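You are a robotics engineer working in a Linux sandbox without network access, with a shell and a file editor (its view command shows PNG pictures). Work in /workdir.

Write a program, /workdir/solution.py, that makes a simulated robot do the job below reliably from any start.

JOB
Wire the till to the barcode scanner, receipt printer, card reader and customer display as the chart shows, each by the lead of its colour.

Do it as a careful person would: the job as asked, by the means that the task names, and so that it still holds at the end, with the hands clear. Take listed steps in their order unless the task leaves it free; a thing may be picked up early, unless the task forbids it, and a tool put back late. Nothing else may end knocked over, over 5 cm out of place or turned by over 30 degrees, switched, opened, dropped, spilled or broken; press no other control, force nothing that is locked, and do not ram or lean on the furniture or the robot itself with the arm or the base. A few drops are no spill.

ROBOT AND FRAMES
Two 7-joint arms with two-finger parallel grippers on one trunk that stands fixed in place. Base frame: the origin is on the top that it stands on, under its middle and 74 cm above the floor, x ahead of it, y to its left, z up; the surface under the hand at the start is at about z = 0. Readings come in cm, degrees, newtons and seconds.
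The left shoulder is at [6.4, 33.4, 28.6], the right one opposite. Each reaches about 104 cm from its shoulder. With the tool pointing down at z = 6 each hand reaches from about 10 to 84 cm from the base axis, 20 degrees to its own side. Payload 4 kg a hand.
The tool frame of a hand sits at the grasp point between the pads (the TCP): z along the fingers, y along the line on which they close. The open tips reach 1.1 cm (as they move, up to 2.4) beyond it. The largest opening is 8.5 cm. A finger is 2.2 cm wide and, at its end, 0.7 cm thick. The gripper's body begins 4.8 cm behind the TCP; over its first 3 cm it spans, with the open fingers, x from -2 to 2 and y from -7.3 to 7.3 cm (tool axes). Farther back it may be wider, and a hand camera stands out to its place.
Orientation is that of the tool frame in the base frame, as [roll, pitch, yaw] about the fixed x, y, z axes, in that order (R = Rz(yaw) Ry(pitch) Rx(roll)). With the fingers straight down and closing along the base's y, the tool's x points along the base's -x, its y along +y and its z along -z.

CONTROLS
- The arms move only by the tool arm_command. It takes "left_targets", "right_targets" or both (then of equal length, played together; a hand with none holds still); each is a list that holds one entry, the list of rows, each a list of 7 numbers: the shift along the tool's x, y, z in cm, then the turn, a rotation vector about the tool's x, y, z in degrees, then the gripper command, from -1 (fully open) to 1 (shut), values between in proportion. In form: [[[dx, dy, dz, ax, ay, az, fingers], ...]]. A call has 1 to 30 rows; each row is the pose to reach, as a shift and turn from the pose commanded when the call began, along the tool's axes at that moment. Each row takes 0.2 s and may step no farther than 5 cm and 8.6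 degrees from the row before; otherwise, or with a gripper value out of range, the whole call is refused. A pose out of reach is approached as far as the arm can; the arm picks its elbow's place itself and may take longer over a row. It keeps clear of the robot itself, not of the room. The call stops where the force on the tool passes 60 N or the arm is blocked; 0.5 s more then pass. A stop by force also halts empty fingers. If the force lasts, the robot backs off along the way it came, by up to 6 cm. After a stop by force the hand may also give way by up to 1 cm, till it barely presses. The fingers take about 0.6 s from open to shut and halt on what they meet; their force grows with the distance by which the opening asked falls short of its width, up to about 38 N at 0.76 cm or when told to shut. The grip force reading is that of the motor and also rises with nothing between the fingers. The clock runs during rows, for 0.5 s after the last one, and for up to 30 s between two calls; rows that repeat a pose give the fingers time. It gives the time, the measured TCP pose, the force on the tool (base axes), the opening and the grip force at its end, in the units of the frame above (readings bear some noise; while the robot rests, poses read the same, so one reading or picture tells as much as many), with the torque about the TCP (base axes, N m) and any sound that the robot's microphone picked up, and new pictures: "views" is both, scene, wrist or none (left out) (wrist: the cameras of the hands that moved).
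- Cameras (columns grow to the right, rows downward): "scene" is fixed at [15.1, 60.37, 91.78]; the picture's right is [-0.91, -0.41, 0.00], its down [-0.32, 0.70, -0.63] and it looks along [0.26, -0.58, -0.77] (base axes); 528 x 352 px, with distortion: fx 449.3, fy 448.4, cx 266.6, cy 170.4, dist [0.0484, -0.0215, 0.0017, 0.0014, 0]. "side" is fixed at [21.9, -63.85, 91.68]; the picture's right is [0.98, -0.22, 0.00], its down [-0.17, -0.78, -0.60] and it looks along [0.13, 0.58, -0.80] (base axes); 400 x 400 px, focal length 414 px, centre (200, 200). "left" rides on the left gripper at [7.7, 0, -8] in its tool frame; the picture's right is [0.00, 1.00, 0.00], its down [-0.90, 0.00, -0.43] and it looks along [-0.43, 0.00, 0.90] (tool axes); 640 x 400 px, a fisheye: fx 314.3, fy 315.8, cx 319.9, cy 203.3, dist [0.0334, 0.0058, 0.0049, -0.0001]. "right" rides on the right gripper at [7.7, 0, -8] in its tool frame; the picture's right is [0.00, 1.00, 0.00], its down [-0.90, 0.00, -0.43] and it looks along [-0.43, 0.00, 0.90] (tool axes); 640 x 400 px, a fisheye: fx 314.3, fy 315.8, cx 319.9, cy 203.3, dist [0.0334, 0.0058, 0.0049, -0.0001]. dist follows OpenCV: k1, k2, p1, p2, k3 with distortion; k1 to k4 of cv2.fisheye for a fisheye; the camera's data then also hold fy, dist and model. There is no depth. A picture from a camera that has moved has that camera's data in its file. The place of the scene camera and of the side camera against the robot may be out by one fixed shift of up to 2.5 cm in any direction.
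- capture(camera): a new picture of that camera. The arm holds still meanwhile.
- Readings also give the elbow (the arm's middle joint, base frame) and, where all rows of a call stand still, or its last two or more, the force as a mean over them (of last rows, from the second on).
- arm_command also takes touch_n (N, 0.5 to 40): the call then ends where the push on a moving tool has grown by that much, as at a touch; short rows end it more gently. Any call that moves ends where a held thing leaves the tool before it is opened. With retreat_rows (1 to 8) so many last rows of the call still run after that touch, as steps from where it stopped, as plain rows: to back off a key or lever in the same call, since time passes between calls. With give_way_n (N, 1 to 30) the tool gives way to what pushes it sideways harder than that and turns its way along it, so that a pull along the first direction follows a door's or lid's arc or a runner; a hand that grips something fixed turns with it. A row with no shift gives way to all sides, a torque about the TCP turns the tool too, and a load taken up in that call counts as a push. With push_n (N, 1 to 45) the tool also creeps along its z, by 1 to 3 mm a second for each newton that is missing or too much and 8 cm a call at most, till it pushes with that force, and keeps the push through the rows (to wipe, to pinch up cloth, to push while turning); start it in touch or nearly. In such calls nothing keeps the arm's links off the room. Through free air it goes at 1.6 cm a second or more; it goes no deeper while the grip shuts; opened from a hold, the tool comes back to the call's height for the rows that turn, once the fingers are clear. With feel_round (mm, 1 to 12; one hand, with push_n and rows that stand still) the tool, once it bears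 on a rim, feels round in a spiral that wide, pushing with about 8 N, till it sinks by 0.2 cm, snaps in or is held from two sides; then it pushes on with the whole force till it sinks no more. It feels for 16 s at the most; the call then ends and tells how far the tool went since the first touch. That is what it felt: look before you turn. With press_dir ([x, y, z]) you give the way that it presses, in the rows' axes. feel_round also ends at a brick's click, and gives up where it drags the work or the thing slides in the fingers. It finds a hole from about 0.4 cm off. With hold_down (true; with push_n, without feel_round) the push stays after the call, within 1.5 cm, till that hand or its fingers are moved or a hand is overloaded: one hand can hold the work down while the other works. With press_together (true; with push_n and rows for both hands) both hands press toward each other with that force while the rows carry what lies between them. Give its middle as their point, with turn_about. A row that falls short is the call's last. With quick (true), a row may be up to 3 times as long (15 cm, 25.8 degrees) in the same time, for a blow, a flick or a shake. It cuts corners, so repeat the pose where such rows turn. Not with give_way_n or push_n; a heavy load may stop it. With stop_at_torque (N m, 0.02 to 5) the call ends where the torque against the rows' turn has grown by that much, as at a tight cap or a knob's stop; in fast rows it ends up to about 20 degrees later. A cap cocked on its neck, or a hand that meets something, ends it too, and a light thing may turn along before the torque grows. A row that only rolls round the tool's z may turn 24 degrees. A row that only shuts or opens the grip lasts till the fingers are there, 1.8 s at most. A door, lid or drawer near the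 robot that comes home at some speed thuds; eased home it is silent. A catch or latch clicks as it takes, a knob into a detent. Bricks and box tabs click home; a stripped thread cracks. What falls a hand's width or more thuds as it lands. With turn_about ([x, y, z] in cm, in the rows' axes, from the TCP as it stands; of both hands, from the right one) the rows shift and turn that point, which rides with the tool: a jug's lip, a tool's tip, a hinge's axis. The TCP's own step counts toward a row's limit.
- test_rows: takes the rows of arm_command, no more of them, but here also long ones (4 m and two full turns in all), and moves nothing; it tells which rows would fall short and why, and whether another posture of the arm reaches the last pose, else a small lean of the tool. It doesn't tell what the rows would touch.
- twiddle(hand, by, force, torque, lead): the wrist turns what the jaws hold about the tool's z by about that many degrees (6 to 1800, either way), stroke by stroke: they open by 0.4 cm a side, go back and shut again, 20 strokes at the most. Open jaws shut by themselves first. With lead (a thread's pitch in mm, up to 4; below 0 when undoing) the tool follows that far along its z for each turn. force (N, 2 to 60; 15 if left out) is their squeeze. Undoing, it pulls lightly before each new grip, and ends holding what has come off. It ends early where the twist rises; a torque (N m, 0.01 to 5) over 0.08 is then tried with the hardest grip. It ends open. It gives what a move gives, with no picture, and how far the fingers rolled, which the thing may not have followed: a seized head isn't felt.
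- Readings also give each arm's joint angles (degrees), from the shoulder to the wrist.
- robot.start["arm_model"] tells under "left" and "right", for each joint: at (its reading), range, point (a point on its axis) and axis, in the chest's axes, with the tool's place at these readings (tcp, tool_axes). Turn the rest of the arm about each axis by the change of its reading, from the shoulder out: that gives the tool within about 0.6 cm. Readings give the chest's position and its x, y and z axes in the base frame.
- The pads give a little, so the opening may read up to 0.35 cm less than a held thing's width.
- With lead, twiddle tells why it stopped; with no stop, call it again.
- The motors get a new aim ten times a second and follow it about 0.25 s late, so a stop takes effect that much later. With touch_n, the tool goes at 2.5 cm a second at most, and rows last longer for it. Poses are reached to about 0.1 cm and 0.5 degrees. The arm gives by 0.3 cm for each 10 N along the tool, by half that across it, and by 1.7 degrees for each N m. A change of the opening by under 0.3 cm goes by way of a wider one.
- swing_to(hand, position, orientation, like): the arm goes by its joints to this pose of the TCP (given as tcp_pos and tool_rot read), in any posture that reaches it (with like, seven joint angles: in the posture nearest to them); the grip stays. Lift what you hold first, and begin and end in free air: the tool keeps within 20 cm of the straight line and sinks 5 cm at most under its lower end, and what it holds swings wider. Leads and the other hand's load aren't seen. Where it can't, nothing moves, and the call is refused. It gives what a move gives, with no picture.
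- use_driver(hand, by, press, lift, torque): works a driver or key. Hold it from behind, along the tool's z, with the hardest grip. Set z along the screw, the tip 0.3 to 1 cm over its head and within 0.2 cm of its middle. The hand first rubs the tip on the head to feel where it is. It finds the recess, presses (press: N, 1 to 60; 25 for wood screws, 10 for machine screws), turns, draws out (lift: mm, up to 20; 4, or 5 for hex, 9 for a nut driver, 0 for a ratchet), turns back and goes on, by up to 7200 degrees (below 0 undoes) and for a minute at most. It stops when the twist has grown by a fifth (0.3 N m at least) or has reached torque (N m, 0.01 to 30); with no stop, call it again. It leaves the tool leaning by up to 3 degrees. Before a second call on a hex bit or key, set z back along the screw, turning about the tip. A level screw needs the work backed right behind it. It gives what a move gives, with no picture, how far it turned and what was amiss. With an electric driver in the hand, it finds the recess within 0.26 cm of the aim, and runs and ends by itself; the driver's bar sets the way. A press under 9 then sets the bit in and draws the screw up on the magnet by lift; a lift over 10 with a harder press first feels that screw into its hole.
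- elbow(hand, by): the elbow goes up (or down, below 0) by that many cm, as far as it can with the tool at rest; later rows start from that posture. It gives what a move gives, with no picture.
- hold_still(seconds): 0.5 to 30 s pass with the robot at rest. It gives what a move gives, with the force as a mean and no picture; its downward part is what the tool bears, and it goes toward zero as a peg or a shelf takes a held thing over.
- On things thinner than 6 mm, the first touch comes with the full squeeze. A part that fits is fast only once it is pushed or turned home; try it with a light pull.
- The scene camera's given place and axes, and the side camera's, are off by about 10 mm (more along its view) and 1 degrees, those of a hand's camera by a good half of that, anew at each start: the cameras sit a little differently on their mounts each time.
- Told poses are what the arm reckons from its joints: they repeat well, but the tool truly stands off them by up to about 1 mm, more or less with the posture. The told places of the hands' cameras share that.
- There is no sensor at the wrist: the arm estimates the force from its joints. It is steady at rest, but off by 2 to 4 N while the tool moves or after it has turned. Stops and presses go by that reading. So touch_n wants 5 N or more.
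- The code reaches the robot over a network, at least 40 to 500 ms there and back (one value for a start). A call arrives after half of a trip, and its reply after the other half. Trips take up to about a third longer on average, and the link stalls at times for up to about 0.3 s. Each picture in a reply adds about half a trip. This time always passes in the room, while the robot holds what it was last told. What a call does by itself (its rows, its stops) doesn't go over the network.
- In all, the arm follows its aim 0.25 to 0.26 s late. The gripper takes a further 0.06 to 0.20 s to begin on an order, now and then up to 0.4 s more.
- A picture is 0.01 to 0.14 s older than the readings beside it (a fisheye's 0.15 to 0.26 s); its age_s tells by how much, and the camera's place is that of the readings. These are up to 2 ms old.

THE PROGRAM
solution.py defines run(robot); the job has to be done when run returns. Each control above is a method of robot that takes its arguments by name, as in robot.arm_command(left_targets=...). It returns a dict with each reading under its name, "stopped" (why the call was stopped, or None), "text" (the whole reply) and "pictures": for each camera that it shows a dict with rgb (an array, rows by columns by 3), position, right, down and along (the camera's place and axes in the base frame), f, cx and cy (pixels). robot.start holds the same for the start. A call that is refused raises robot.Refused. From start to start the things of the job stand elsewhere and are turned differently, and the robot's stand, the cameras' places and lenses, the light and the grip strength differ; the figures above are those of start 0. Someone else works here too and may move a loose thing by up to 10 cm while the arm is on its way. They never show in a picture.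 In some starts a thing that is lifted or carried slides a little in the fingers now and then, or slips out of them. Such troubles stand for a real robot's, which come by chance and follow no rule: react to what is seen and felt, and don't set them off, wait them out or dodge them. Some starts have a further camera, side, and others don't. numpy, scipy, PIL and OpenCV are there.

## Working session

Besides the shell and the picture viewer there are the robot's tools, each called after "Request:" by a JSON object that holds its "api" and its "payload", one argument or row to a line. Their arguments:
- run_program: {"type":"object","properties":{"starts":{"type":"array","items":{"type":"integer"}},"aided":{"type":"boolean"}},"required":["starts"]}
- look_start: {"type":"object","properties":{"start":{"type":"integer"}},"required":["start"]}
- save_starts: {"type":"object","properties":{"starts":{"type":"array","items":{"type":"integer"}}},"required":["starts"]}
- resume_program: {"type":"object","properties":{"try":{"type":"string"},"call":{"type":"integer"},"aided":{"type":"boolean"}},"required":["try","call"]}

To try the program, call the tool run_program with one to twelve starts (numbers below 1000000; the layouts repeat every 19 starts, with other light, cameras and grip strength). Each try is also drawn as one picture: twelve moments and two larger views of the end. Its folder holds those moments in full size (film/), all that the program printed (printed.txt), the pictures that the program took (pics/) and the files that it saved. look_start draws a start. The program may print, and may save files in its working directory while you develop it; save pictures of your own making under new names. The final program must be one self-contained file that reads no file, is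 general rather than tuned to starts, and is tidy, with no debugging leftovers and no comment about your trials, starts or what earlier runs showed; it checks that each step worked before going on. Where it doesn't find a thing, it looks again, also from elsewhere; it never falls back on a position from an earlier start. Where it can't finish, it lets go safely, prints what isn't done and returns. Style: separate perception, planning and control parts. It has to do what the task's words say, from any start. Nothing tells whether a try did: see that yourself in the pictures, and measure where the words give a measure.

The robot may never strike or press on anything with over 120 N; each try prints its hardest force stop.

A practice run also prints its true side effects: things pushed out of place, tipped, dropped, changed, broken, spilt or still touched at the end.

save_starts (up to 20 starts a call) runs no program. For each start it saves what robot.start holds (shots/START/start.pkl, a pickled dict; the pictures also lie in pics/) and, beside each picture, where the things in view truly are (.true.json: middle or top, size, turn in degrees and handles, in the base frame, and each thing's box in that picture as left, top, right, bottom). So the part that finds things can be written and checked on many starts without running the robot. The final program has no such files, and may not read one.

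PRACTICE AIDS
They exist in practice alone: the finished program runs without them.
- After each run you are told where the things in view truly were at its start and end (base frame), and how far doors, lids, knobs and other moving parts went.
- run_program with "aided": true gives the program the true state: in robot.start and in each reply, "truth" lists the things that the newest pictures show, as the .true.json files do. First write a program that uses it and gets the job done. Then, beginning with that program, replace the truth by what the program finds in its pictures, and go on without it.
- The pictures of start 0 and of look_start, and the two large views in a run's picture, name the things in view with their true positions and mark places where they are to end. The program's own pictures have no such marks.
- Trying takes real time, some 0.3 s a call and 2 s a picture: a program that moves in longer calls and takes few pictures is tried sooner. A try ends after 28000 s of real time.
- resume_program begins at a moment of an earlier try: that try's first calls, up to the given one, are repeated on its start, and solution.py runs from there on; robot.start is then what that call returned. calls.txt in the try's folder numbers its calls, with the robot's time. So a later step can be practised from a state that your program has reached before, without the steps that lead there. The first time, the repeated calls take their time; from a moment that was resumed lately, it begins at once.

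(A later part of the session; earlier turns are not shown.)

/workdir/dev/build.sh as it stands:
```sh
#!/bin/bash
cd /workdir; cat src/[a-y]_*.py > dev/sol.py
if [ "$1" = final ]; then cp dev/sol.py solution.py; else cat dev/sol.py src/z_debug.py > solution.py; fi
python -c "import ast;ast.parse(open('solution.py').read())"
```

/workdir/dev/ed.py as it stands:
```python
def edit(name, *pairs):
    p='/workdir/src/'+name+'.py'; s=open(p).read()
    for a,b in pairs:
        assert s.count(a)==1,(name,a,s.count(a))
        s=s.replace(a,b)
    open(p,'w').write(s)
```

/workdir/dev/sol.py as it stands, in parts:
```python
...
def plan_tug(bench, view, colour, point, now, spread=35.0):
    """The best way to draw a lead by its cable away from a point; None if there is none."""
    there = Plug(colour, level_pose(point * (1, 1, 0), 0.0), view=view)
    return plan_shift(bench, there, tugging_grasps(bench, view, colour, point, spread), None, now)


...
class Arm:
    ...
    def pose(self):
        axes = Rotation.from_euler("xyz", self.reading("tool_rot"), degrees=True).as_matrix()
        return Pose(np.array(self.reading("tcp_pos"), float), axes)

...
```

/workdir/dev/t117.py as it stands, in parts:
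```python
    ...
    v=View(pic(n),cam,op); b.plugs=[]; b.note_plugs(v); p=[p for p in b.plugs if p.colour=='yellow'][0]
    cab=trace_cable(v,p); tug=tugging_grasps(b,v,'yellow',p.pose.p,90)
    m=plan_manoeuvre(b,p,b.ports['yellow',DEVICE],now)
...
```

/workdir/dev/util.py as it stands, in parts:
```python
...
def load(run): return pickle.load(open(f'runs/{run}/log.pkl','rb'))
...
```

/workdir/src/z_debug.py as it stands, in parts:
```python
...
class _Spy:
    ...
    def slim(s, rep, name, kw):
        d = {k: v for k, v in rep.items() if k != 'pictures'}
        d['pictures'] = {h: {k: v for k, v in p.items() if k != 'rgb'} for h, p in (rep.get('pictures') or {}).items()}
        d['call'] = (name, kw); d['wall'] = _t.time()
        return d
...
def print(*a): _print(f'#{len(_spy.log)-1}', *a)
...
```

View /tmp/a.png

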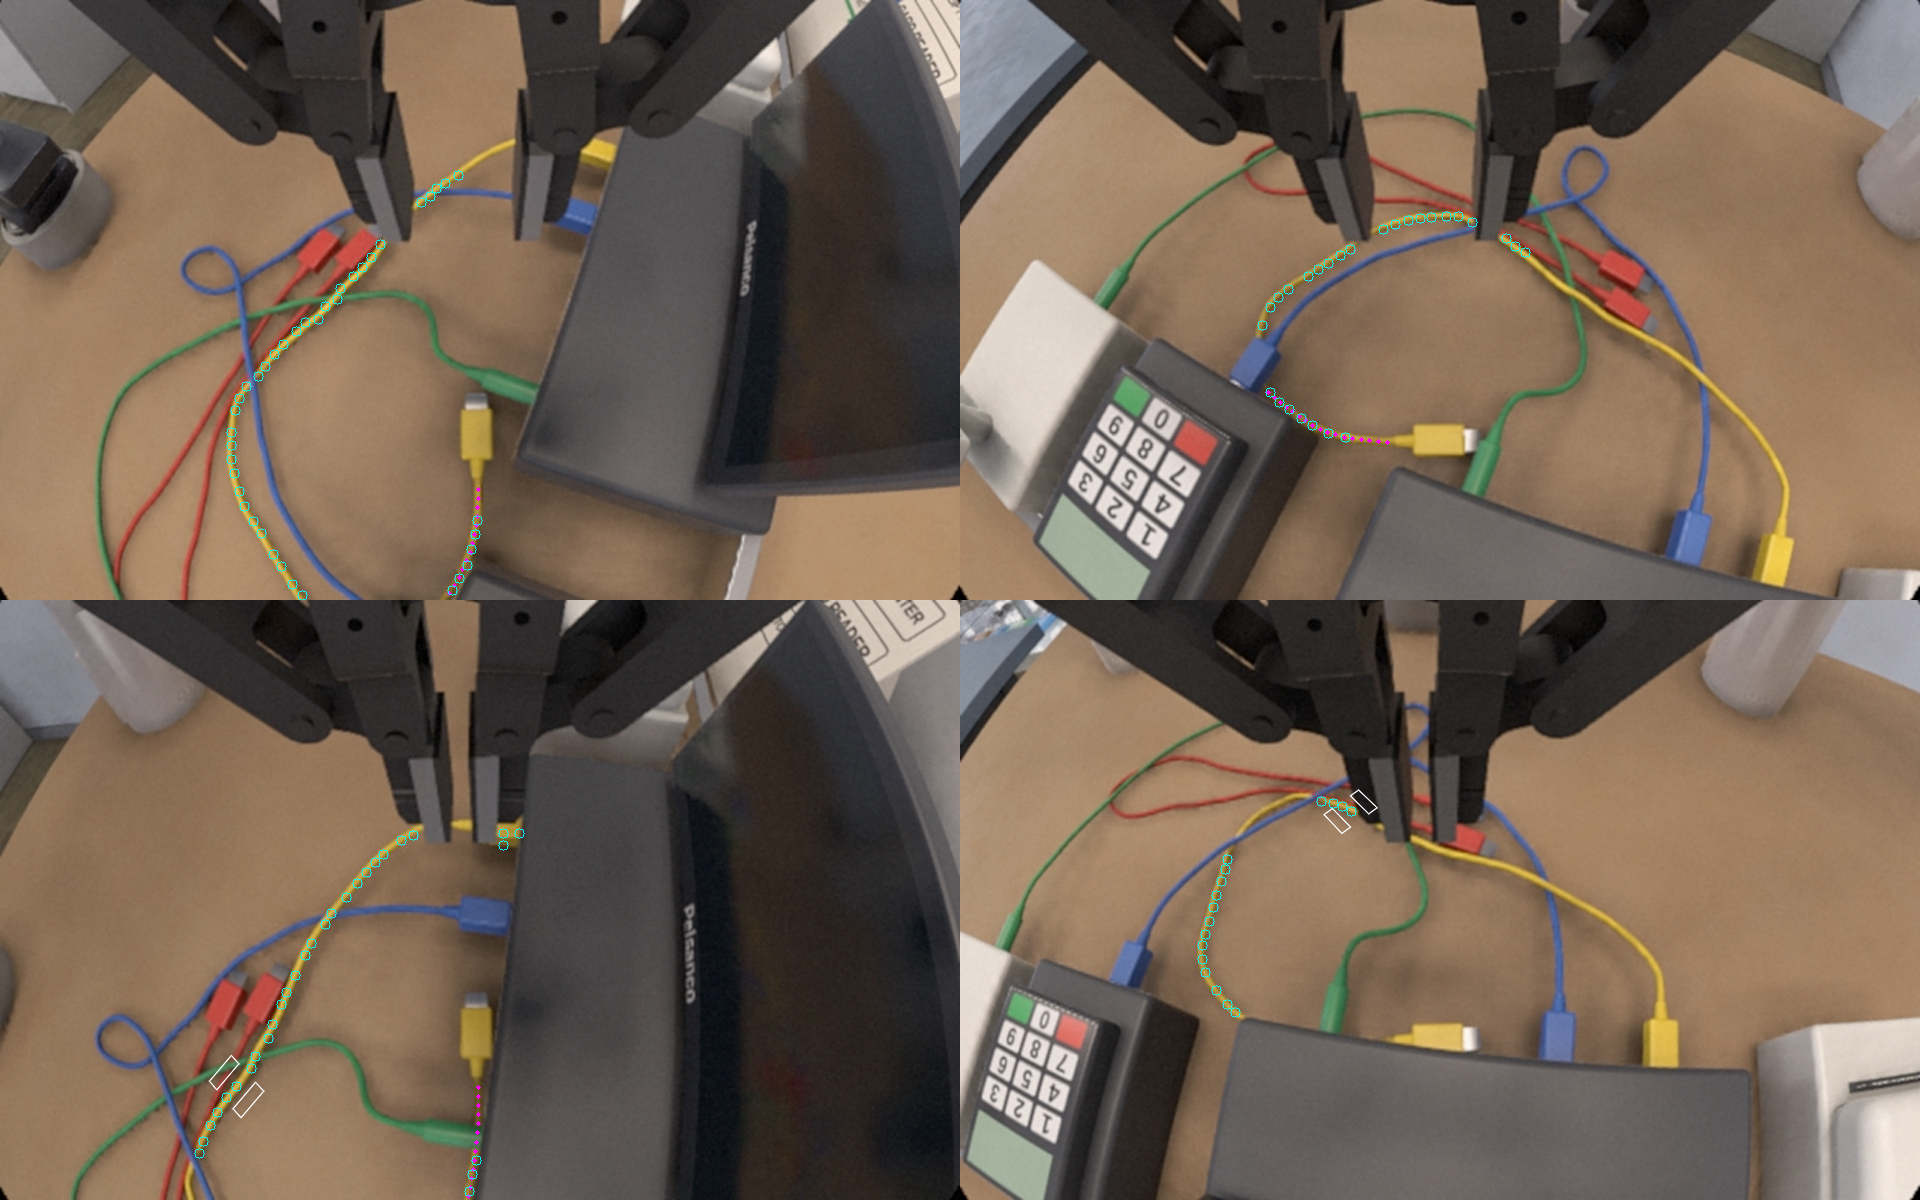

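```bash
cd /workdir && python - <<'EOF'
import sys; sys.path.insert(0,'dev')
from ed import edit
edit('g_grasps', 
('''    tugs = (plan_tug(bench, plug.view, plug.colour, plug.pose.p, now, spread) for spread in (35.0, 60.0, 90.0))
    return best or next(filter(None, tugs), None)
''',
'''    return best or plan_tug(bench, plug.view, plug.colour, plug.pose.p, now, spread=75.0)
'''))
EOF
sed -i "s/p.pose.p,90)/p.pose.p,75)/" dev/t117.py; dev/build.sh && python dev/t117.py; cat src/e_bench.py
```

```text
205_left [40.7 -1.8  0.6] 13 66 [] (np.float64(1.06), False, array([41.7, -4.1,  2.6]), array([35.8, -4.2,  2.6]))
207_left [40.8 -1.8  0.6] 17 36 [] (np.float64(1.18), False, array([41.7, -4.1,  2.6]), array([35.7, -4.1,  2.6]))
222_left [41.9  6.5  0.6] 13 66 [] None
225_left [41.8  6.4  0.6] 0 51 [] (np.float64(2.63), True, array([36.8, -9.7,  2.4]), array([30.9, -9.9,  2.4]))

# ======================================================================================
# Perception: what is known of the desk
# ======================================================================================

MOST_GAP, MOST_SKEW = 0.15, 4.0     # of a plug that is fully home
PLAY = 6.5                          # how far a plug turns in its hole under a light pull


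def seated_pose(socket, short=0.0):
    """The pose of a plug that is home in the socket, or short of it by so much."""
    return level_pose(socket.p - (socket.shape.length / 2 + short) * ahead(socket.heading), socket.heading)


def combined(old, new):
    """Two measurements of one socket as one."""
    best, other = sorted((old, new), key=lambda s: s.error)
    share = best.error ** 2 / (best.error ** 2 + other.error ** 2)
    return replace(best, p=best.p + share * (other.p - best.p), views=old.views + new.views,
                   heading=best.heading + share * float(wrap(other.heading - best.heading)),
                   tint=np.average([old.tint, new.tint], axis=0, weights=[len(old.views), len(new.views)]))


class Bench:
    """The sockets and plugs seen so far, and which socket each end of each lead belongs in."""

    def __init__(self):
        self.sockets = []       # all that were seen, before they are told apart
        self.ports = {}         # (colour, TILL or DEVICE) -> Socket
        self.filled = set()     # the ports that hold their plug
        self.proud = {}         # of those, the ones whose plug isn't fully home -> by how much it stands out
        self.plugs = []         # the loose plugs
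        self.drapes = {}        # colour -> a place where that lead lies over an appliance
        self.missed = []        # the plugs that a close look didn't confirm
        self.shifts = Counter()  # colour -> how often that lead was shifted since it was last plugged in
        self.tried = []         # where the fingers have shifted or missed a plug

    def note_sockets(self, view):
        for socket in find_sockets(view):
            twins = [s for s in self.sockets if np.linalg.norm(s.p - socket.p) < 2.5]
            self.sockets = [s for s in self.sockets if s not in twins] + [reduce(combined, twins, socket)]

    def stands_alone(self, socket):
        return all(other is socket or np.linalg.norm(other.p - socket.p) > 7.5 for other in self.sockets)

    def till_sockets(self):
        """The sockets that stand close together on one front, with that front's heading."""
        close = [s for s in self.sockets if not self.stands_alone(s)]

        def row_of(socket):
            places = seated_pose(socket).local([s.p for s in close]) - (socket.shape.length / 2, 0.0, 0.0)
            return [s for s, (x, y, _) in zip(close, places) if abs(x) < 0.8 + 0.06 * abs(y) and abs(y) < 21.0]

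        row = max(map(row_of, close), key=len, default=[])
        if len(row) < len(COLOURS):
            return row
        row = sorted(row, key=lambda s: s.error)[:len(COLOURS)]
        points = np.array([s.p for s in row])
        normal = np.linalg.svd(points[:, :2] - points[:, :2].mean(axis=0))[2][1]
        normal *= np.sign(normal @ ahead(row[0].heading)[:2])
        return [replace(s, heading=float(np.degrees(np.arctan2(normal[1], normal[0])))) for s in row]

    def device_socket(self, colour):
        matching = (s for s in self.sockets if s.stripe == colour)
        return min(matching, key=lambda s: (not self.stands_alone(s), s.error), default=None)

    def row(self):
        """The till's sockets and then the devices' own, once all eight are found; before that, none."""
        till, devices = self.till_sockets(), [self.device_socket(colour) for colour in COLOURS]
        if None in devices or Counter(s.shape for s in till) != Counter(SHAPES.values()):
            return []
        return till + devices if min(np.linalg.norm(t.p - d.p) for t, d in product(till, devices)) > 2.5 else []

    def lookalikes(self):
        """The sockets that only their labels tell apart, from right to left."""
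        row = self.row()
        return sorted((s for s in row if sum(other.shape == s.shape for other in row) > 2), key=lambda s: s.p[1])

    def work_out_wiring(self, margin):
        """Pairs each device with the till's socket that bears the same word. False if not by that margin."""
        row = self.row()
        till, devices, words = row[:len(COLOURS)], row[len(COLOURS):], {s: label_of(s) for s in row}
        ranking = sorted(((sum(likeness(words[t], words[d]) for t, d in zip(order, devices)), order)
                          for order in permutations(till)
                          if all(t.shape == d.shape for t, d in zip(order, devices))), key=lambda r: -r[0])
        print("wiring", [round(r[0], 2) for r in ranking])
        if not row or ranking[0][0] - ranking[1][0] < margin:
            return False
        for colour, socket, device in zip(COLOURS, ranking[0][1], devices):
            self.ports[colour, TILL], self.ports[colour, DEVICE] = socket, device
        self.plugs = [plug for plug in self.plugs if self.before_row(plug.pose.p, plug.view)]
        return True

    def note_drapes(self):
        views = {view for socket in self.ports.values() for view in socket.views}
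        for colour in COLOURS:
            places = [place for view, socket in product(views, self.ports.values())
                      for place in draped_on(view, socket, colour)]
            if len(places) > 15:
                self.drapes[colour] = np.median(places, axis=0)

    def open_ports(self, colour=None):
        return [port for port in self.ports if port not in self.filled and colour in (None, port[0])]

    def refresh(self, port, view):
        """Measures a port's socket anew. False if it isn't seen about where it was; a moved device is followed."""
        old = self.ports[port]

        def matches(socket):
            return (socket.shape == old.shape and np.linalg.norm(socket.p - old.p) < 2.5
                    or (socket.stripe, DEVICE) == port)

        guesses = (replace(old, p=old.p + by * ahead(old.heading)) for by in (0.0, 0.5, -0.5, 1.0, -1.0))
        seen = (next(filter(None, (measure_socket(view, guess) for guess in guesses)), None)
                or next(filter(matches, find_sockets(view)), None))
        if seen is None:
            return False
        moved = np.linalg.norm(seen.p - old.p)
        self.ports[port] = combined(old, seen) if moved < 0.4 else seen
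        if port[1] == TILL and moved < 0.8:
            self.ports[port] = replace(self.ports[port], heading=old.heading)
        return moved < 2.5

    def check(self, port, view, just_pressed=False):
        """Whether the view shows the port's plug in its socket; reopens the port if it shows the socket empty.

        Where a plug sits just after it was pressed home is the mark for later checks.
        """
        socket = self.ports[port]
        if view is None or not shows(view, Plug(port[0], seated_pose(socket))):
            return False
        sits = seating(view, socket, port[0])
        print("  check", port, None if sits is None else sits.round(2))
        gap, aside, skew = (np.inf, 0.0, 0.0) if sits is None else sits
        self.proud.pop(port, None)
        if gap < 0.65:
            if just_pressed and abs(skew) < MOST_SKEW:
                self.ports[port] = replace(socket, p=socket.face(-aside, 0.0) - gap * ahead(socket.heading))
            elif gap > MOST_GAP or abs(skew) > MOST_SKEW:
                self.proud[port] = gap
            return True
        self.refresh(port, view)
        if self.ports[port] is not socket:
            self.filled.discard(port)
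        elif port[1] == DEVICE:
            self.follow_plug(port, view)
        elif gap < 1.5:
            self.proud[port] = gap
        return False

    def follow_plug(self, port, view):
        """Follows a device that was dragged by its plug; a view from elsewhere has to bear that out.

        The plug turns in its hole before it turns the device.
        """
        socket = self.ports[port]
        fits = [fit_plug([view], guess, ON_DESK) for guess in plug_guesses(view, port[0], SOCKET_HEIGHT)
                if np.linalg.norm(guess.pose.p - socket.p) < 7.0 and abs(wrap(guess.pose.heading - socket.heading)) < 40.0]
        plug = max(fits, key=lambda fit: fit.score, default=None)
        if plug is not None and plug.score > DOUBTFUL:
            heading = plug.pose.heading - float(np.clip(wrap(plug.pose.heading - socket.heading), -PLAY, PLAY))
            self.ports[port] = replace(socket, p=plug.pose.carry((plug.shape.length / 2, 0, 0)), heading=heading)

    def blocks(self, with_plugs):
        """Boxes on the desk that cover the appliances and the seated plugs: (frame, half sizes)."""
        for (colour, end), socket in self.ports.items():
            width, setback, height = TILL_OUTLINE if end == TILL else DEVICE_OUTLINES[colour]
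            frame = level_pose(socket.p * (1, 1, 0) + DEPTH * ahead(socket.heading), socket.heading)
            yield frame, (DEPTH, width / 2, FRONT_HEIGHT)
            yield frame, (DEPTH - setback, width / 2, height)
            if with_plugs and (colour, end) in self.filled:
                shape = socket.shape
                yield frame, (DEPTH + shape.length + BOOT[0] + 0.5, shape.width / 2, SOCKET_HEIGHT + shape.height / 2)

    def clearance(self, points, with_plugs=True):
        """The least distance of the points from the appliances and the seated plugs; negative inside."""
        least = np.inf
        for frame, half in self.blocks(with_plugs):
            beyond = np.abs(frame.local(points)) - half
            least = min(least, np.min(np.linalg.norm(np.maximum(beyond, 0.0), axis=-1)
                                      + np.minimum(beyond.max(axis=-1), 0.0)))
        return least

    def before_row(self, point, view=None):
        """Whether a point lies on the robot's side of the appliances' backs, in none and seen through none of them."""
        if not self.ports:
            return True
        till = self.ports[COLOURS[0], TILL]
        return ((point - till.p) @ ahead(till.heading) < 10.0 and self.clearance(point[None], False) > 0.0
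                and (view is None or self.clearance(np.linspace(point, view.pose.p, 30), False) > -1.0))

    def seats(self, colour):
        """The poses of a lead's plugs that are home."""
        return [seated_pose(self.ports[port]) for port in self.filled if port[0] == colour]

    def span(self, colour, point):
        """How much of a lead it takes to get from its seated plugs to the point."""
        return sum(np.linalg.norm(point - seat.p) for seat in self.seats(colour))

    def note_plugs(self, view, lenient=False):
        """Takes in the loose plugs that the view shows, and forgets those that it should have shown.

        A doubtful outline counts only where a plug was before, or when lenient.
        """
        for colour in COLOURS:
            known = [plug for plug in self.plugs if plug.colour == colour]
            seats, fits, kept = self.seats(colour), find_plugs(view, colour), []
            sure = [plug for plug in fits if plug.score > SURE]
            hidden = [plug for plug in known if not shows(view, plug)]
            doubtful = [plug for plug in fits if SURE >= plug.score > DOUBTFUL
                        and (lenient or any(overlapping(plug, old) for old in known))]
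            for plug in sure + hidden + doubtful:
                if (self.before_row(plug.pose.p, plug.view) and not any(overlapping(plug, other) for other in kept)
                        and (plug in hidden or not any(in_line(view, plug.pose.p, seat) for seat in seats))):
                    kept.append(plug)
            limit = 2 - len(seats) if self.ports else None
            self.plugs = [plug for plug in self.plugs if plug.colour != colour] + kept[:limit]

    def suppose_plug(self, views, colour):
        """Notes a plug that can't be made out: at the spot where its cable most plainly comes to an end."""
        spots = [(spot, view) for view in views for spot in cable_spots(view, colour) if self.before_row(spot.p, view)]
        points = np.array([spot.p for spot, _ in spots])

        def doubt(spot):
            x, y, _ = spot.local(points).T
            along = (np.abs(y) < np.abs(x)) & (np.abs(x) < 6.0)
            return (np.sum(along & (x > 0.5)) / (1.0 + np.sum(along & (x < 0.0))) + 1.0 / (1.0 + np.sum(along & (x < 0.0)))
                    + 9.0 * (0.0 < self.span(colour, spot.p) < 8.0) + 0.3 * self.misses(colour, spot.p))

        if spots:
            spot, view = min(spots, key=lambda s: doubt(s[0]))
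            self.plugs.append(Plug(colour, spot.nudged([1.5, 0, SHAPES[colour].height / 2, 0, 0, 0]), view=view))

    def misses(self, colour, point):
        """How often a plug of this colour was expected near this place and then not made out."""
        return sum(plug.colour == colour and np.linalg.norm(plug.pose.p - point) < 4.0 for plug in self.missed)

    def buried(self, plug):
        """Whether a plug that a close look didn't confirm is likely to lie there under other leads."""
        misses, others = self.misses(plug.colour, plug.pose.p), [p for p in self.plugs if p.colour == plug.colour]
        if any(other.score > SURE and np.linalg.norm(other.pose.p - plug.pose.p) < 5.0 for other in others):
            return False
        return misses > 2 or not others and (plug.score == 0.0 or misses > 1)

    def forget(self, plug):
        self.plugs = [other for other in self.plugs if not (other.colour == plug.colour and overlapping(other, plug))]

    def tries(self, point):
        """How often the fingers have worked at this place without getting a plug ready."""
        return sum(np.linalg.norm((point - tried)[:2]) < 0.8 for tried in self.tried)


def shows(view, plug):
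    """Whether the view has the plug's place in plain sight."""
    corners = plug.pose.carry(np.concatenate(plug_parts(plug.shape)))
    return view.distance(plug.pose.p) < 36.0 and view.sees(corners).all()


def in_line(view, point, seat):
    """Whether a point lies on the camera's line of sight to a plug at the seat."""
    rays = seat.carry(grid(np.arange(-2.4, 1.5, 0.6), [0.0], [0.0])) - view.pose.p
    return np.min(np.linalg.norm(np.cross(point - view.pose.p, rays), axis=1) / np.linalg.norm(rays, axis=1)) < 1.5


def seating(view, socket, colour):
    """How far a plug stands out of its socket, to the left and askew; None if the view shows no plug there."""
    seat = seated_pose(socket)
    guesses = (seated_pose(replace(socket, heading=socket.heading + skew), short)
               for skew, short in ((0.0, 0.0), (-12.0, 0.3), (12.0, 0.3)))
    plug = max((fit_plug([view], Plug(colour, guess), (0.8, 0.5, 0.03, 0.0, 1.0, 8.0)) for guess in guesses),
               key=lambda fit: fit.score - 0.01 * abs(seat.step_to(fit.pose)[5]))
    return seat.step_to(plug.pose)[[0, 1, 5]] * (-1, 1, 1) if plug.score > DOUBTFUL else None
```

View /tmp/a.png

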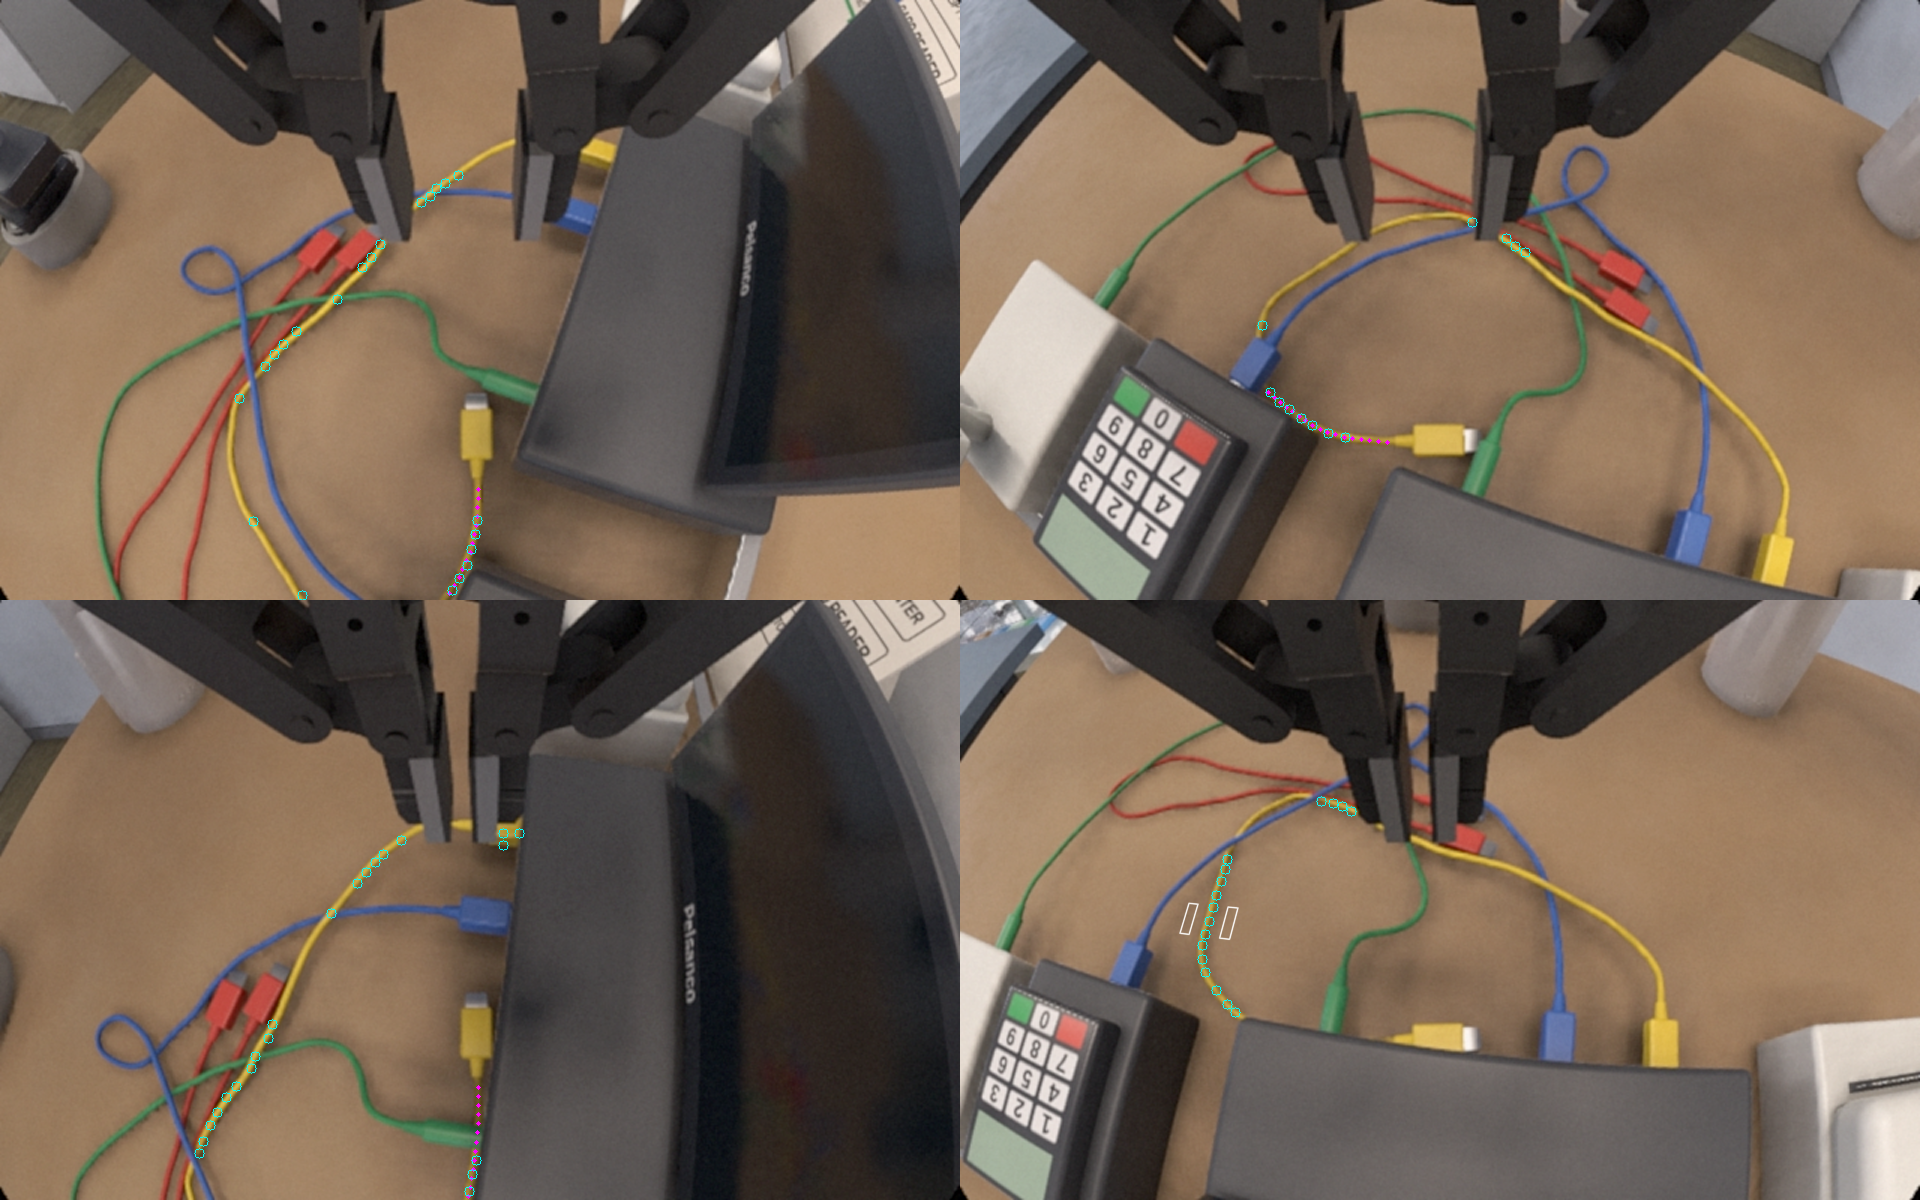

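```bash
cd /workdir && for d in runs/023_*; do echo $d $(grep -h '^wall' $d/printed.txt) $(wc -l < $d/calls.txt) $(stat -c %y $d/printed.txt | cut -c12-19); done; python - <<'EOF'
import pickle,glob,time
for f in sorted(glob.glob('/workdir/runs/023_*/slim.pkl')):
    L=pickle.load(open(f,'rb')); print(f[-18:-9], time.strftime('%H:%M',time.gmtime(L[0]['wall'])), time.strftime('%H:%M',time.gmtime(L[-1]['wall'])), len(L))
EOF
dev/build.sh
```

```text
runs/023_start115 wall 2517 cpu 170 sim 963.2 calls 412 pics 87 411 19:47:38
runs/023_start117 19:19:46
runs/023_start118 19:19:46
runs/023_start119 wall 2104 cpu 136 sim 690.3 calls 325 pics 70 324 19:40:43
runs/023_start120 19:20:05
runs/023_start121 wall 2183 cpu 127 sim 822.9 calls 355 pics 67 354 19:42:03
runs/023_start124 wall 2044 cpu 135 sim 743.1 calls 322 pics 69 321 19:40:53
runs/023_start125 wall 2269 cpu 140 sim 1046.2 calls 363 pics 71 362 19:44:01
runs/023_start127 wall 2171 cpu 135 sim 799.2 calls 372 pics 73 371 19:42:23
runs/023_start128 wall 3548 cpu 246 sim 1667.6 calls 669 pics 141 668 20:05:59
runs/023_start132 wall 2034 cpu 135 sim 770.0 calls 319 pics 68 318 19:40:07
runs/023_start135 wall 2120 cpu 131 sim 894.2 calls 332 pics 66 331 19:42:11
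_start115 19:05 19:47 412
_start119 19:05 19:40 325
_start121 19:05 19:42 355
_start124 19:06 19:40 322
_start125 19:06 19:44 363
_start127 19:06 19:42 372
_start128 19:06 20:05 669
_start132 19:06 19:40 319
_start135 19:06 19:42 332
bash: runs/023_start117/calls.txt: No such file or directory
bash: runs/023_start118/calls.txt: No such file or directory
bash: runs/023_start120/calls.txt: No such file or directory
```

```bash
cd /workdir && cat src/a_head.py src/b_view.py; cat /sys/fs/cgroup/memory.events 2>/dev/null; cat /sys/fs/cgroup/memory.max /sys/fs/cgroup/memory.peak 2>/dev/null; dmesg 2>/dev/null | tail -5; free -m
```

```text
"""Wire a till to its four devices with the coloured leads that lie in front of them.

Lengths are in cm, angles in degrees, forces in N. A heading is a direction on the desk,
counted from the base's x toward its y.
"""
from collections import Counter
from contextlib import suppress
from dataclasses import dataclass, field, replace
from functools import cache, cached_property, reduce
from itertools import combinations, islice, permutations, product

import cv2
import numpy as np
from scipy import ndimage
from scipy.optimize import least_squares
from scipy.spatial.transform import Rotation
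from scipy.special import ndtr

HANDS = ("left", "right")
TILL, DEVICE = "till", "device"     # the two ends of a lead
UP = np.array([0.0, 0.0, 1.0])


# ======================================================================================
# Geometry and the parts' dimensions
# ======================================================================================

@dataclass(frozen=True)
class Shape:
    """A type of plug and its hole. The plug's origin is the middle of its body, x toward the tip."""
    length: float
    width: float
    height: float
    tip: float
    hole: tuple
    round: bool = False


FLAT = Shape(2.6, 1.7, 1.1, 1.0, (1.33, 0.58))
BLOCK = Shape(2.6, 1.6, 1.4, 1.4, (1.32, 0.92))
BARREL = Shape(2.6, 1.2, 1.2, 1.1, (0.68, 0.68), round=True)
SHAPES = {"red": FLAT, "yellow": FLAT, "blue": BLOCK, "green": BARREL}
COLOURS = tuple(SHAPES)
BOOT = (1.1, 0.42, 0.26)        # strain relief: length, radius at the body and at the cable
CABLE_RADIUS = 0.2
LEAD_LENGTH = 62.0
LEAD_REACH = 45.0               # how far apart the two plugs of a lead may be taken
NEARLY_TAUT = 53.0              # how much of a lead can be drawn straight without a pull on its plugs
SOCKET_HEIGHT = 2.8
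PLATE = (3.22, 2.49)
STRIPE = (3.4, 0.62, -1.78)     # a device's colour stripe: width, height, middle under the hole
FRONT_HEIGHT, DEPTH = 6.1, 14.0
# What stands round a socket: its width, and the setback and height of its tall part.
TILL_OUTLINE = (7.8, 6.5, 19.5)
DEVICE_OUTLINES = {"red": (8.5, 3.0, 13.2), "yellow": (12.5, 2.5, 9.5),
                   "blue": (9.5, 1.5, 8.1), "green": (10.5, 3.0, 14.6)}
PAD_HALF = 1.1
WIDE_OPEN = 8.54


def wrap(angle):
    return (np.asarray(angle, float) + 180.0) % 360.0 - 180.0


def ahead(heading):
    return np.array([np.cos(np.radians(heading)), np.sin(np.radians(heading)), 0.0])


def leftward(heading):
    return ahead(heading + 90.0)


def turn(rotvec):
    return Rotation.from_rotvec(rotvec, degrees=True).as_matrix()


def grid(*axes):
    return np.stack(np.meshgrid(*axes, indexing="ij"), -1).reshape(-1, len(axes))


@dataclass(frozen=True)
class Pose:
    """A frame: its origin p and its axes as the columns of R."""
    p: np.ndarray
    R: np.ndarray

    def __matmul__(self, other):
        return Pose(self.p + self.R @ other.p, self.R @ other.R)

    def inverse(self):
        return Pose(-self.R.T @ self.p, self.R.T)

    def carry(self, points):
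        return np.asarray(points) @ self.R.T + self.p

    def local(self, points):
        return (np.asarray(points) - self.p) @ self.R

    def shifted(self, by):
        return Pose(self.p + by, self.R)

    def nudged(self, step):
        """Moved by a shift and a rotation vector, both in the frame's own axes."""
        return self @ Pose(np.asarray(step[:3], float), turn(step[3:]))

    def step_to(self, other):
        d = self.inverse() @ other
        return np.r_[d.p, Rotation.from_matrix(d.R).as_rotvec(degrees=True)]

    @property
    def heading(self):
        return float(np.degrees(np.arctan2(self.R[1, 0], self.R[0, 0])))


def level_pose(p, heading):
    return Pose(np.asarray(p, float), turn([0.0, 0.0, heading]))


def at_height(pose, z):
    return pose.shifted((z - pose.p[2]) * UP)


def tool_pose(p, heading, lean=0.0):
    """Fingers down (leant forward by lean), with the camera behind them looking along heading."""
    return Pose(np.asarray(p, float), turn([0.0, 0.0, heading]) @ turn([0.0, 180.0 - lean, 0.0]))


def backed(tool, by):
    """The tool drawn back along its fingers."""
    return tool.shifted(-by * tool.R[:, 2])


def tool_heading(pose):
    return float(wrap(pose.heading + 180.0))


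def finger_reach(opening):
    """How far the finger tips stand beyond the TCP; they swing on links."""
    link = 5.715
    return 2.35 - link + np.sqrt(link ** 2 - (opening / 2 - 0.6) ** 2)


# ======================================================================================
# Perception: pictures
# ======================================================================================

def remap(image, uv):
    """The image's values at any array of pixel places; zero outside."""
    flat = np.asarray(uv, np.float32).reshape(-1, 2)
    rows = -(-len(flat) // 4096)
    padded = np.zeros((rows * 4096, 2), np.float32)
    padded[:len(flat)] = flat
    out = cv2.remap(image, padded.reshape(rows, 4096, 2), None, cv2.INTER_LINEAR)
    return out.reshape(-1, *image.shape[2:])[:len(flat)].reshape(*uv.shape[:-1], *image.shape[2:])


def blur(image, sigma):
    return cv2.GaussianBlur(np.asarray(image, np.float32), (0, 0), sigma)


class Lens:
    """A hand camera's fisheye."""

    def __init__(self, picture):
        self.f = np.array([picture["f"], picture.get("fy", picture["f"])], float)
        self.c = np.array([picture["cx"], picture["cy"]], float)
        self.k = np.r_[np.asarray(picture.get("dist", np.zeros(4)), float)[3::-1], 1.0]

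    def project(self, points):
        r = np.hypot(points[..., 0], points[..., 1]) + 1e-9
        angle = np.arctan2(r, points[..., 2])
        return points[..., :2] * (angle * np.polyval(self.k, angle ** 2) / r)[..., None] * self.f + self.c

    def rays(self, uv):
        xy = (np.asarray(uv, float) - self.c) / self.f
        r = np.linalg.norm(xy, axis=-1) + 1e-9
        angle = r
        for _ in range(6):
            angle = r / np.polyval(self.k, angle ** 2)
        return np.concatenate([xy * (np.sin(angle) / r)[..., None], np.cos(angle)[..., None]], -1)


def told_camera(picture):
    axes = np.column_stack([picture["right"], picture["down"], picture["along"]])
    return Pose(np.asarray(picture["position"], float), Rotation.from_matrix(axes).as_matrix())


def log_chroma(rgb):
    logs = np.log(blur(rgb, 0.7) + 8.0)
    return logs[..., [0, 2]] - logs[..., 1:2]


def desk_chroma(pictures):
    """The chroma of the brown desk, against which all colours are judged."""
    c = np.concatenate([log_chroma(p["rgb"])[::3, ::3].reshape(-1, 2) for p in pictures])
    brown = c[(c[:, 0] > 0.05) & (c[:, 1] < -0.08) & (c[:, 0] - c[:, 1] > 0.22) & (c[:, 1] > -0.65)]
    middle = np.median(brown, axis=0)
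    return np.median(brown[np.linalg.norm(brown - middle, axis=1) < 0.12], axis=0)


def colourfulness(chroma):
    """For each lead colour: about 1 on that colour, 0 on the desk, on greys and on other colours."""
    u, v = chroma[..., 0], chroma[..., 1]
    raw = {"red": (u - 0.08 - 0.6 * np.maximum(-v, 0.0) - np.maximum(v - 0.35, 0.0)) / 0.45,
           "yellow": (-v - 0.06 - np.maximum(np.abs(u) - 0.15, 0.0)) / 0.45,
           "green": (-u - 0.12 - 1.1 * np.maximum(v + 0.05, 0.0)) / 0.55,
           "blue": np.minimum((v - 0.6 * u - 0.6) / 0.4, (-u - 0.1) / 0.2)}
    return {name: np.clip(value, 0.0, 1.5).astype(np.float32) for name, value in raw.items()}


@dataclass
class Camera:
    """What is known of one hand's camera: its told and its true place in the tool frame."""
    lens: Lens
    told: Pose
    true: Pose
    desk: np.ndarray


class View:
    """A hand camera's picture, with the camera's true place in the base frame."""

    def __init__(self, picture, camera, opening):
        self.rgb = np.asarray(picture["rgb"], np.float32)
        self.camera, self.opening = camera, opening
        self.tool = told_camera(picture) @ camera.told.inverse()
        self.pose = self.tool @ camera.true

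    def project(self, points):
        return self.camera.lens.project(self.pose.local(points))

    def rays(self, uv):
        return self.camera.lens.rays(uv) @ self.pose.R.T

    def sample(self, image, points):
        return remap(image, self.project(points))

    def distance(self, point):
        return float(np.linalg.norm(point - self.pose.p))

    def on_desk(self, point):
        """The place on the desk that lies behind a point, as the camera sees it."""
        return self.pose.p + (point - self.pose.p) * self.pose.p[2] / (self.pose.p[2] - point[2])

    def sees(self, points):
        return self.sample(self.free, points) > 0.99

    def plane(self, z, reach, pitch):
        """A square grid of points at one height, round the place under the camera."""
        span = np.arange(-reach, reach, pitch)
        return (grid(span, span, [z]) + self.pose.p * (1, 1, 0)).reshape(len(span), len(span), 3)

    @cached_property
    def chroma(self):
        return log_chroma(self.rgb) - self.camera.desk.astype(np.float32)

    @cached_property
    def colour(self):
        return colourfulness(self.chroma)

    @cached_property
    def any_colour(self):
        return np.max(list(self.colour.values()), axis=0)

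    @cached_property
    def near_colour(self):
        """Each colour's map widened over its blurred fringe."""
        return {name: cv2.dilate(image, np.ones((3, 3))) for name, image in self.colour.items()}

    @cached_property
    def depth_inside(self):
        """For each colour, how many pixels deep inside a patch of that colour each pixel lies."""
        return {name: cv2.distanceTransform((image * self.free > 0.4).astype(np.uint8), cv2.DIST_L2, 5)
                for name, image in self.colour.items()}

    @cached_property
    def things(self):
        """Over 0.5 where the picture shows anything but the desk: lead colours and greys."""
        desk = self.camera.desk.astype(np.float32)
        return np.maximum(self.any_colour, 0.75 * (self.chroma @ -desk) / (desk @ desk))

    @cached_property
    def light(self):
        return np.log(self.rgb.mean(axis=2) + 8.0)

    @cached_property
    def free(self):
        """1 where the picture shows the room, 0 where it shows the hand's own fingers."""
        mask = np.zeros(self.rgb.shape[:2], np.uint8)
        mask[2:-2, 2:-2] = 1
        half, tip = self.opening / 2, finger_reach(self.opening)
        boxes = [((-1.1, 1.1), (half, half + 0.8), (tip - 3.8, tip)),
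                 ((-0.8, 0.8), (half + 0.7, half + 1.5), (tip - 3.8, tip - 0.2)),
                 ((-1.4, 1.4), (half + 0.15, half + 3.5), (tip - 5.2, tip - 3.3)),
                 ((-2.0, 2.0), (min(half, 1.0) + 0.3, 7.3), (-8.0, tip - 5.6))]
        for (xs, ys, zs), side in product(boxes, (-1, 1)):
            corners = grid(np.linspace(*xs, 3), side * np.linspace(*ys, 5), np.linspace(*zs, 3))
            uv = self.camera.lens.project(self.camera.true.local(corners))
            cv2.fillConvexPoly(mask, cv2.convexHull(np.round(uv * 16).astype(np.int32)), 0, shift=4)
        return mask.astype(np.float32)


def find_edges(image, uv, normals, reach):
    """Along each normal, the offset of the strongest fall of the image, and its steepness."""
    steps = np.arange(-reach, reach + 0.01, 0.5)
    profile = remap(image, uv[:, None] + steps[None, :, None] * normals[:, None])
    fall = -ndimage.gaussian_filter1d(profile, 1.5, axis=1, order=1, mode="nearest") * 2.0
    best = np.argmax((fall * (1.0 - 0.4 * np.abs(steps) / reach))[:, 1:-1], axis=1) + 1
    a, b, c = (fall[np.arange(len(uv)), best + k] for k in (-1, 0, 1))
    between = np.clip(0.5 * (a - c) / np.minimum(a - 2 * b + c, -1e-9), -1.0, 1.0)
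    return steps[best] + 0.5 * between, b


# ======================================================================================
# Perception: where the hand cameras sit, from the edges of the open fingers
# ======================================================================================

# Edges of the open finger on the tool's +y side: from, to, and the way from light to dark.
FINGER_EDGES = (((-1.1, 4.335, -2.0), (-1.1, 4.335, 0.8), (0, 1, 0)),
                ((-0.6, 4.285, 1.08), (0.6, 4.28, 1.08), (0, 1, 0)),
                ((1.1, 4.31, 0.87), (1.1, 4.42, 0.87), (0, 0, -1)),
                ((1.1, 4.49, -2.3), (1.1, 4.49, 0.6), (0, -1, 0)),
                ((1.1, 5.02, -2.3), (1.1, 5.02, -1.1), (0, 1, 0)))


def finger_edge_points():
    """Points on both fingers' edges, with the edges' directions and their dark sides."""
    parts = []
    for (a, b, dark), side in product(FINGER_EDGES, (-1, 1)):
        a, b, dark = (np.array(v, float) * (1, side, 1) for v in (a, b, dark))
        count = max(6, int(8 * np.linalg.norm(b - a)))
        parts.append(np.stack(np.broadcast_arrays(np.linspace(a, b, count), b - a, dark)))
    return np.concatenate(parts, axis=1)


def calibrate_camera(shots):
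    """The Camera from (picture, tool pose) pairs taken with the fingers wide open; None if unsure."""
    pictures = [picture for picture, _ in shots]
    lens = Lens(pictures[0])
    mounts = [tool.inverse() @ told_camera(picture) for picture, tool in shots]
    told = Pose(np.mean([m.p for m in mounts], axis=0),
                Rotation.from_matrix([m.R for m in mounts]).mean().as_matrix())
    light = np.mean([np.log(p["rgb"].mean(axis=2) + 8.0) for p in pictures], axis=0).astype(np.float32)
    points, along, dark = finger_edge_points()

    def image_edges(step):
        mount = told.nudged(step)
        uv, uv_along, uv_dark = (lens.project(mount.local(points + 0.01 * d)) for d in (0.0, along, dark))
        normals = (uv_along - uv)[:, ::-1] * (1, -1)
        normals *= np.sign(np.sum(normals * (uv_dark - uv), axis=1))[:, None]
        return uv, normals / np.linalg.norm(normals, axis=1)[:, None]

    step = np.zeros(6)
    for span, pitch, sigma in ((2.2, 0.2, 2.5), (0.3, 0.06, 1.3)):
        shifts = step[:3] + grid(*[np.arange(-span, span + 0.01, pitch)] * 3)
        uv = lens.project(told.local(points[::2])[None] - shifts[:, None])
        normals = image_edges(step)[1][::2] * sigma
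        soft = blur(light, sigma)
        fall = remap(soft, uv - normals) - remap(soft, uv + normals)
        step[:3] = shifts[np.argmax(np.tanh(fall / 0.2).mean(axis=1))]
    spread = np.array([1.0, 1.0, 1.0, 0.25, 0.25, 0.25])
    for reach in (5.0, 3.0, 2.0):
        uv, normals = image_edges(step)
        offsets, steepness = find_edges(light, uv, normals, reach)
        found, weight = uv + offsets[:, None] * normals, np.clip(steepness / 0.06, 0.0, 1.0)

        def misses(s):
            return np.sum((lens.project(told.nudged(s).local(points)) - found) * normals, axis=1)

        step = least_squares(lambda s: np.r_[misses(s) * weight, 0.4 * s / spread], step,
                             loss="soft_l1", f_scale=0.4).x
    if np.mean((np.abs(misses(step)) < 0.8) & (weight > 0.5)) < 0.6:
        return None
    return Camera(lens, told, told.nudged(step), desk_chroma(pictures))

               total        used        free      shared  buff/cache   available
Mem:            3984         355        3465          13         394        3629
Swap:              0           0           0
```

```bash
cd /workdir && grep -n "views" src/c_sockets.py | head -20; grep -n "\.sockets" src/*.py | grep -v e_bench
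```

```text
17:    views: list = field(default_factory=list, repr=False)
120:        shape = guess.shape if guess.views else min(
130:    socket = replace(socket, error=error, tint=logs[[0, 2]] - logs[1], views=[view])
198:    view = max(socket.views, key=worth)
src/g_grasps.py:202:    if not bench.sockets:
src/g_grasps.py:204:    best = min(bench.sockets, key=lambda s: s.error)
src/g_grasps.py:205:    row = replace(best, heading=float(np.median([s.heading for s in bench.sockets])))
src/g_grasps.py:206:    good = [seated_pose(row).local(s.p)[1] for s in bench.sockets if s.error < 0.12]
src/g_grasps.py:207:    known = [seated_pose(row).local(s.p)[1] for s in bench.sockets]
src/i_job.py:46:            print("survey view", poses[0].p.round(), len(bench.sockets), view is not None)
```

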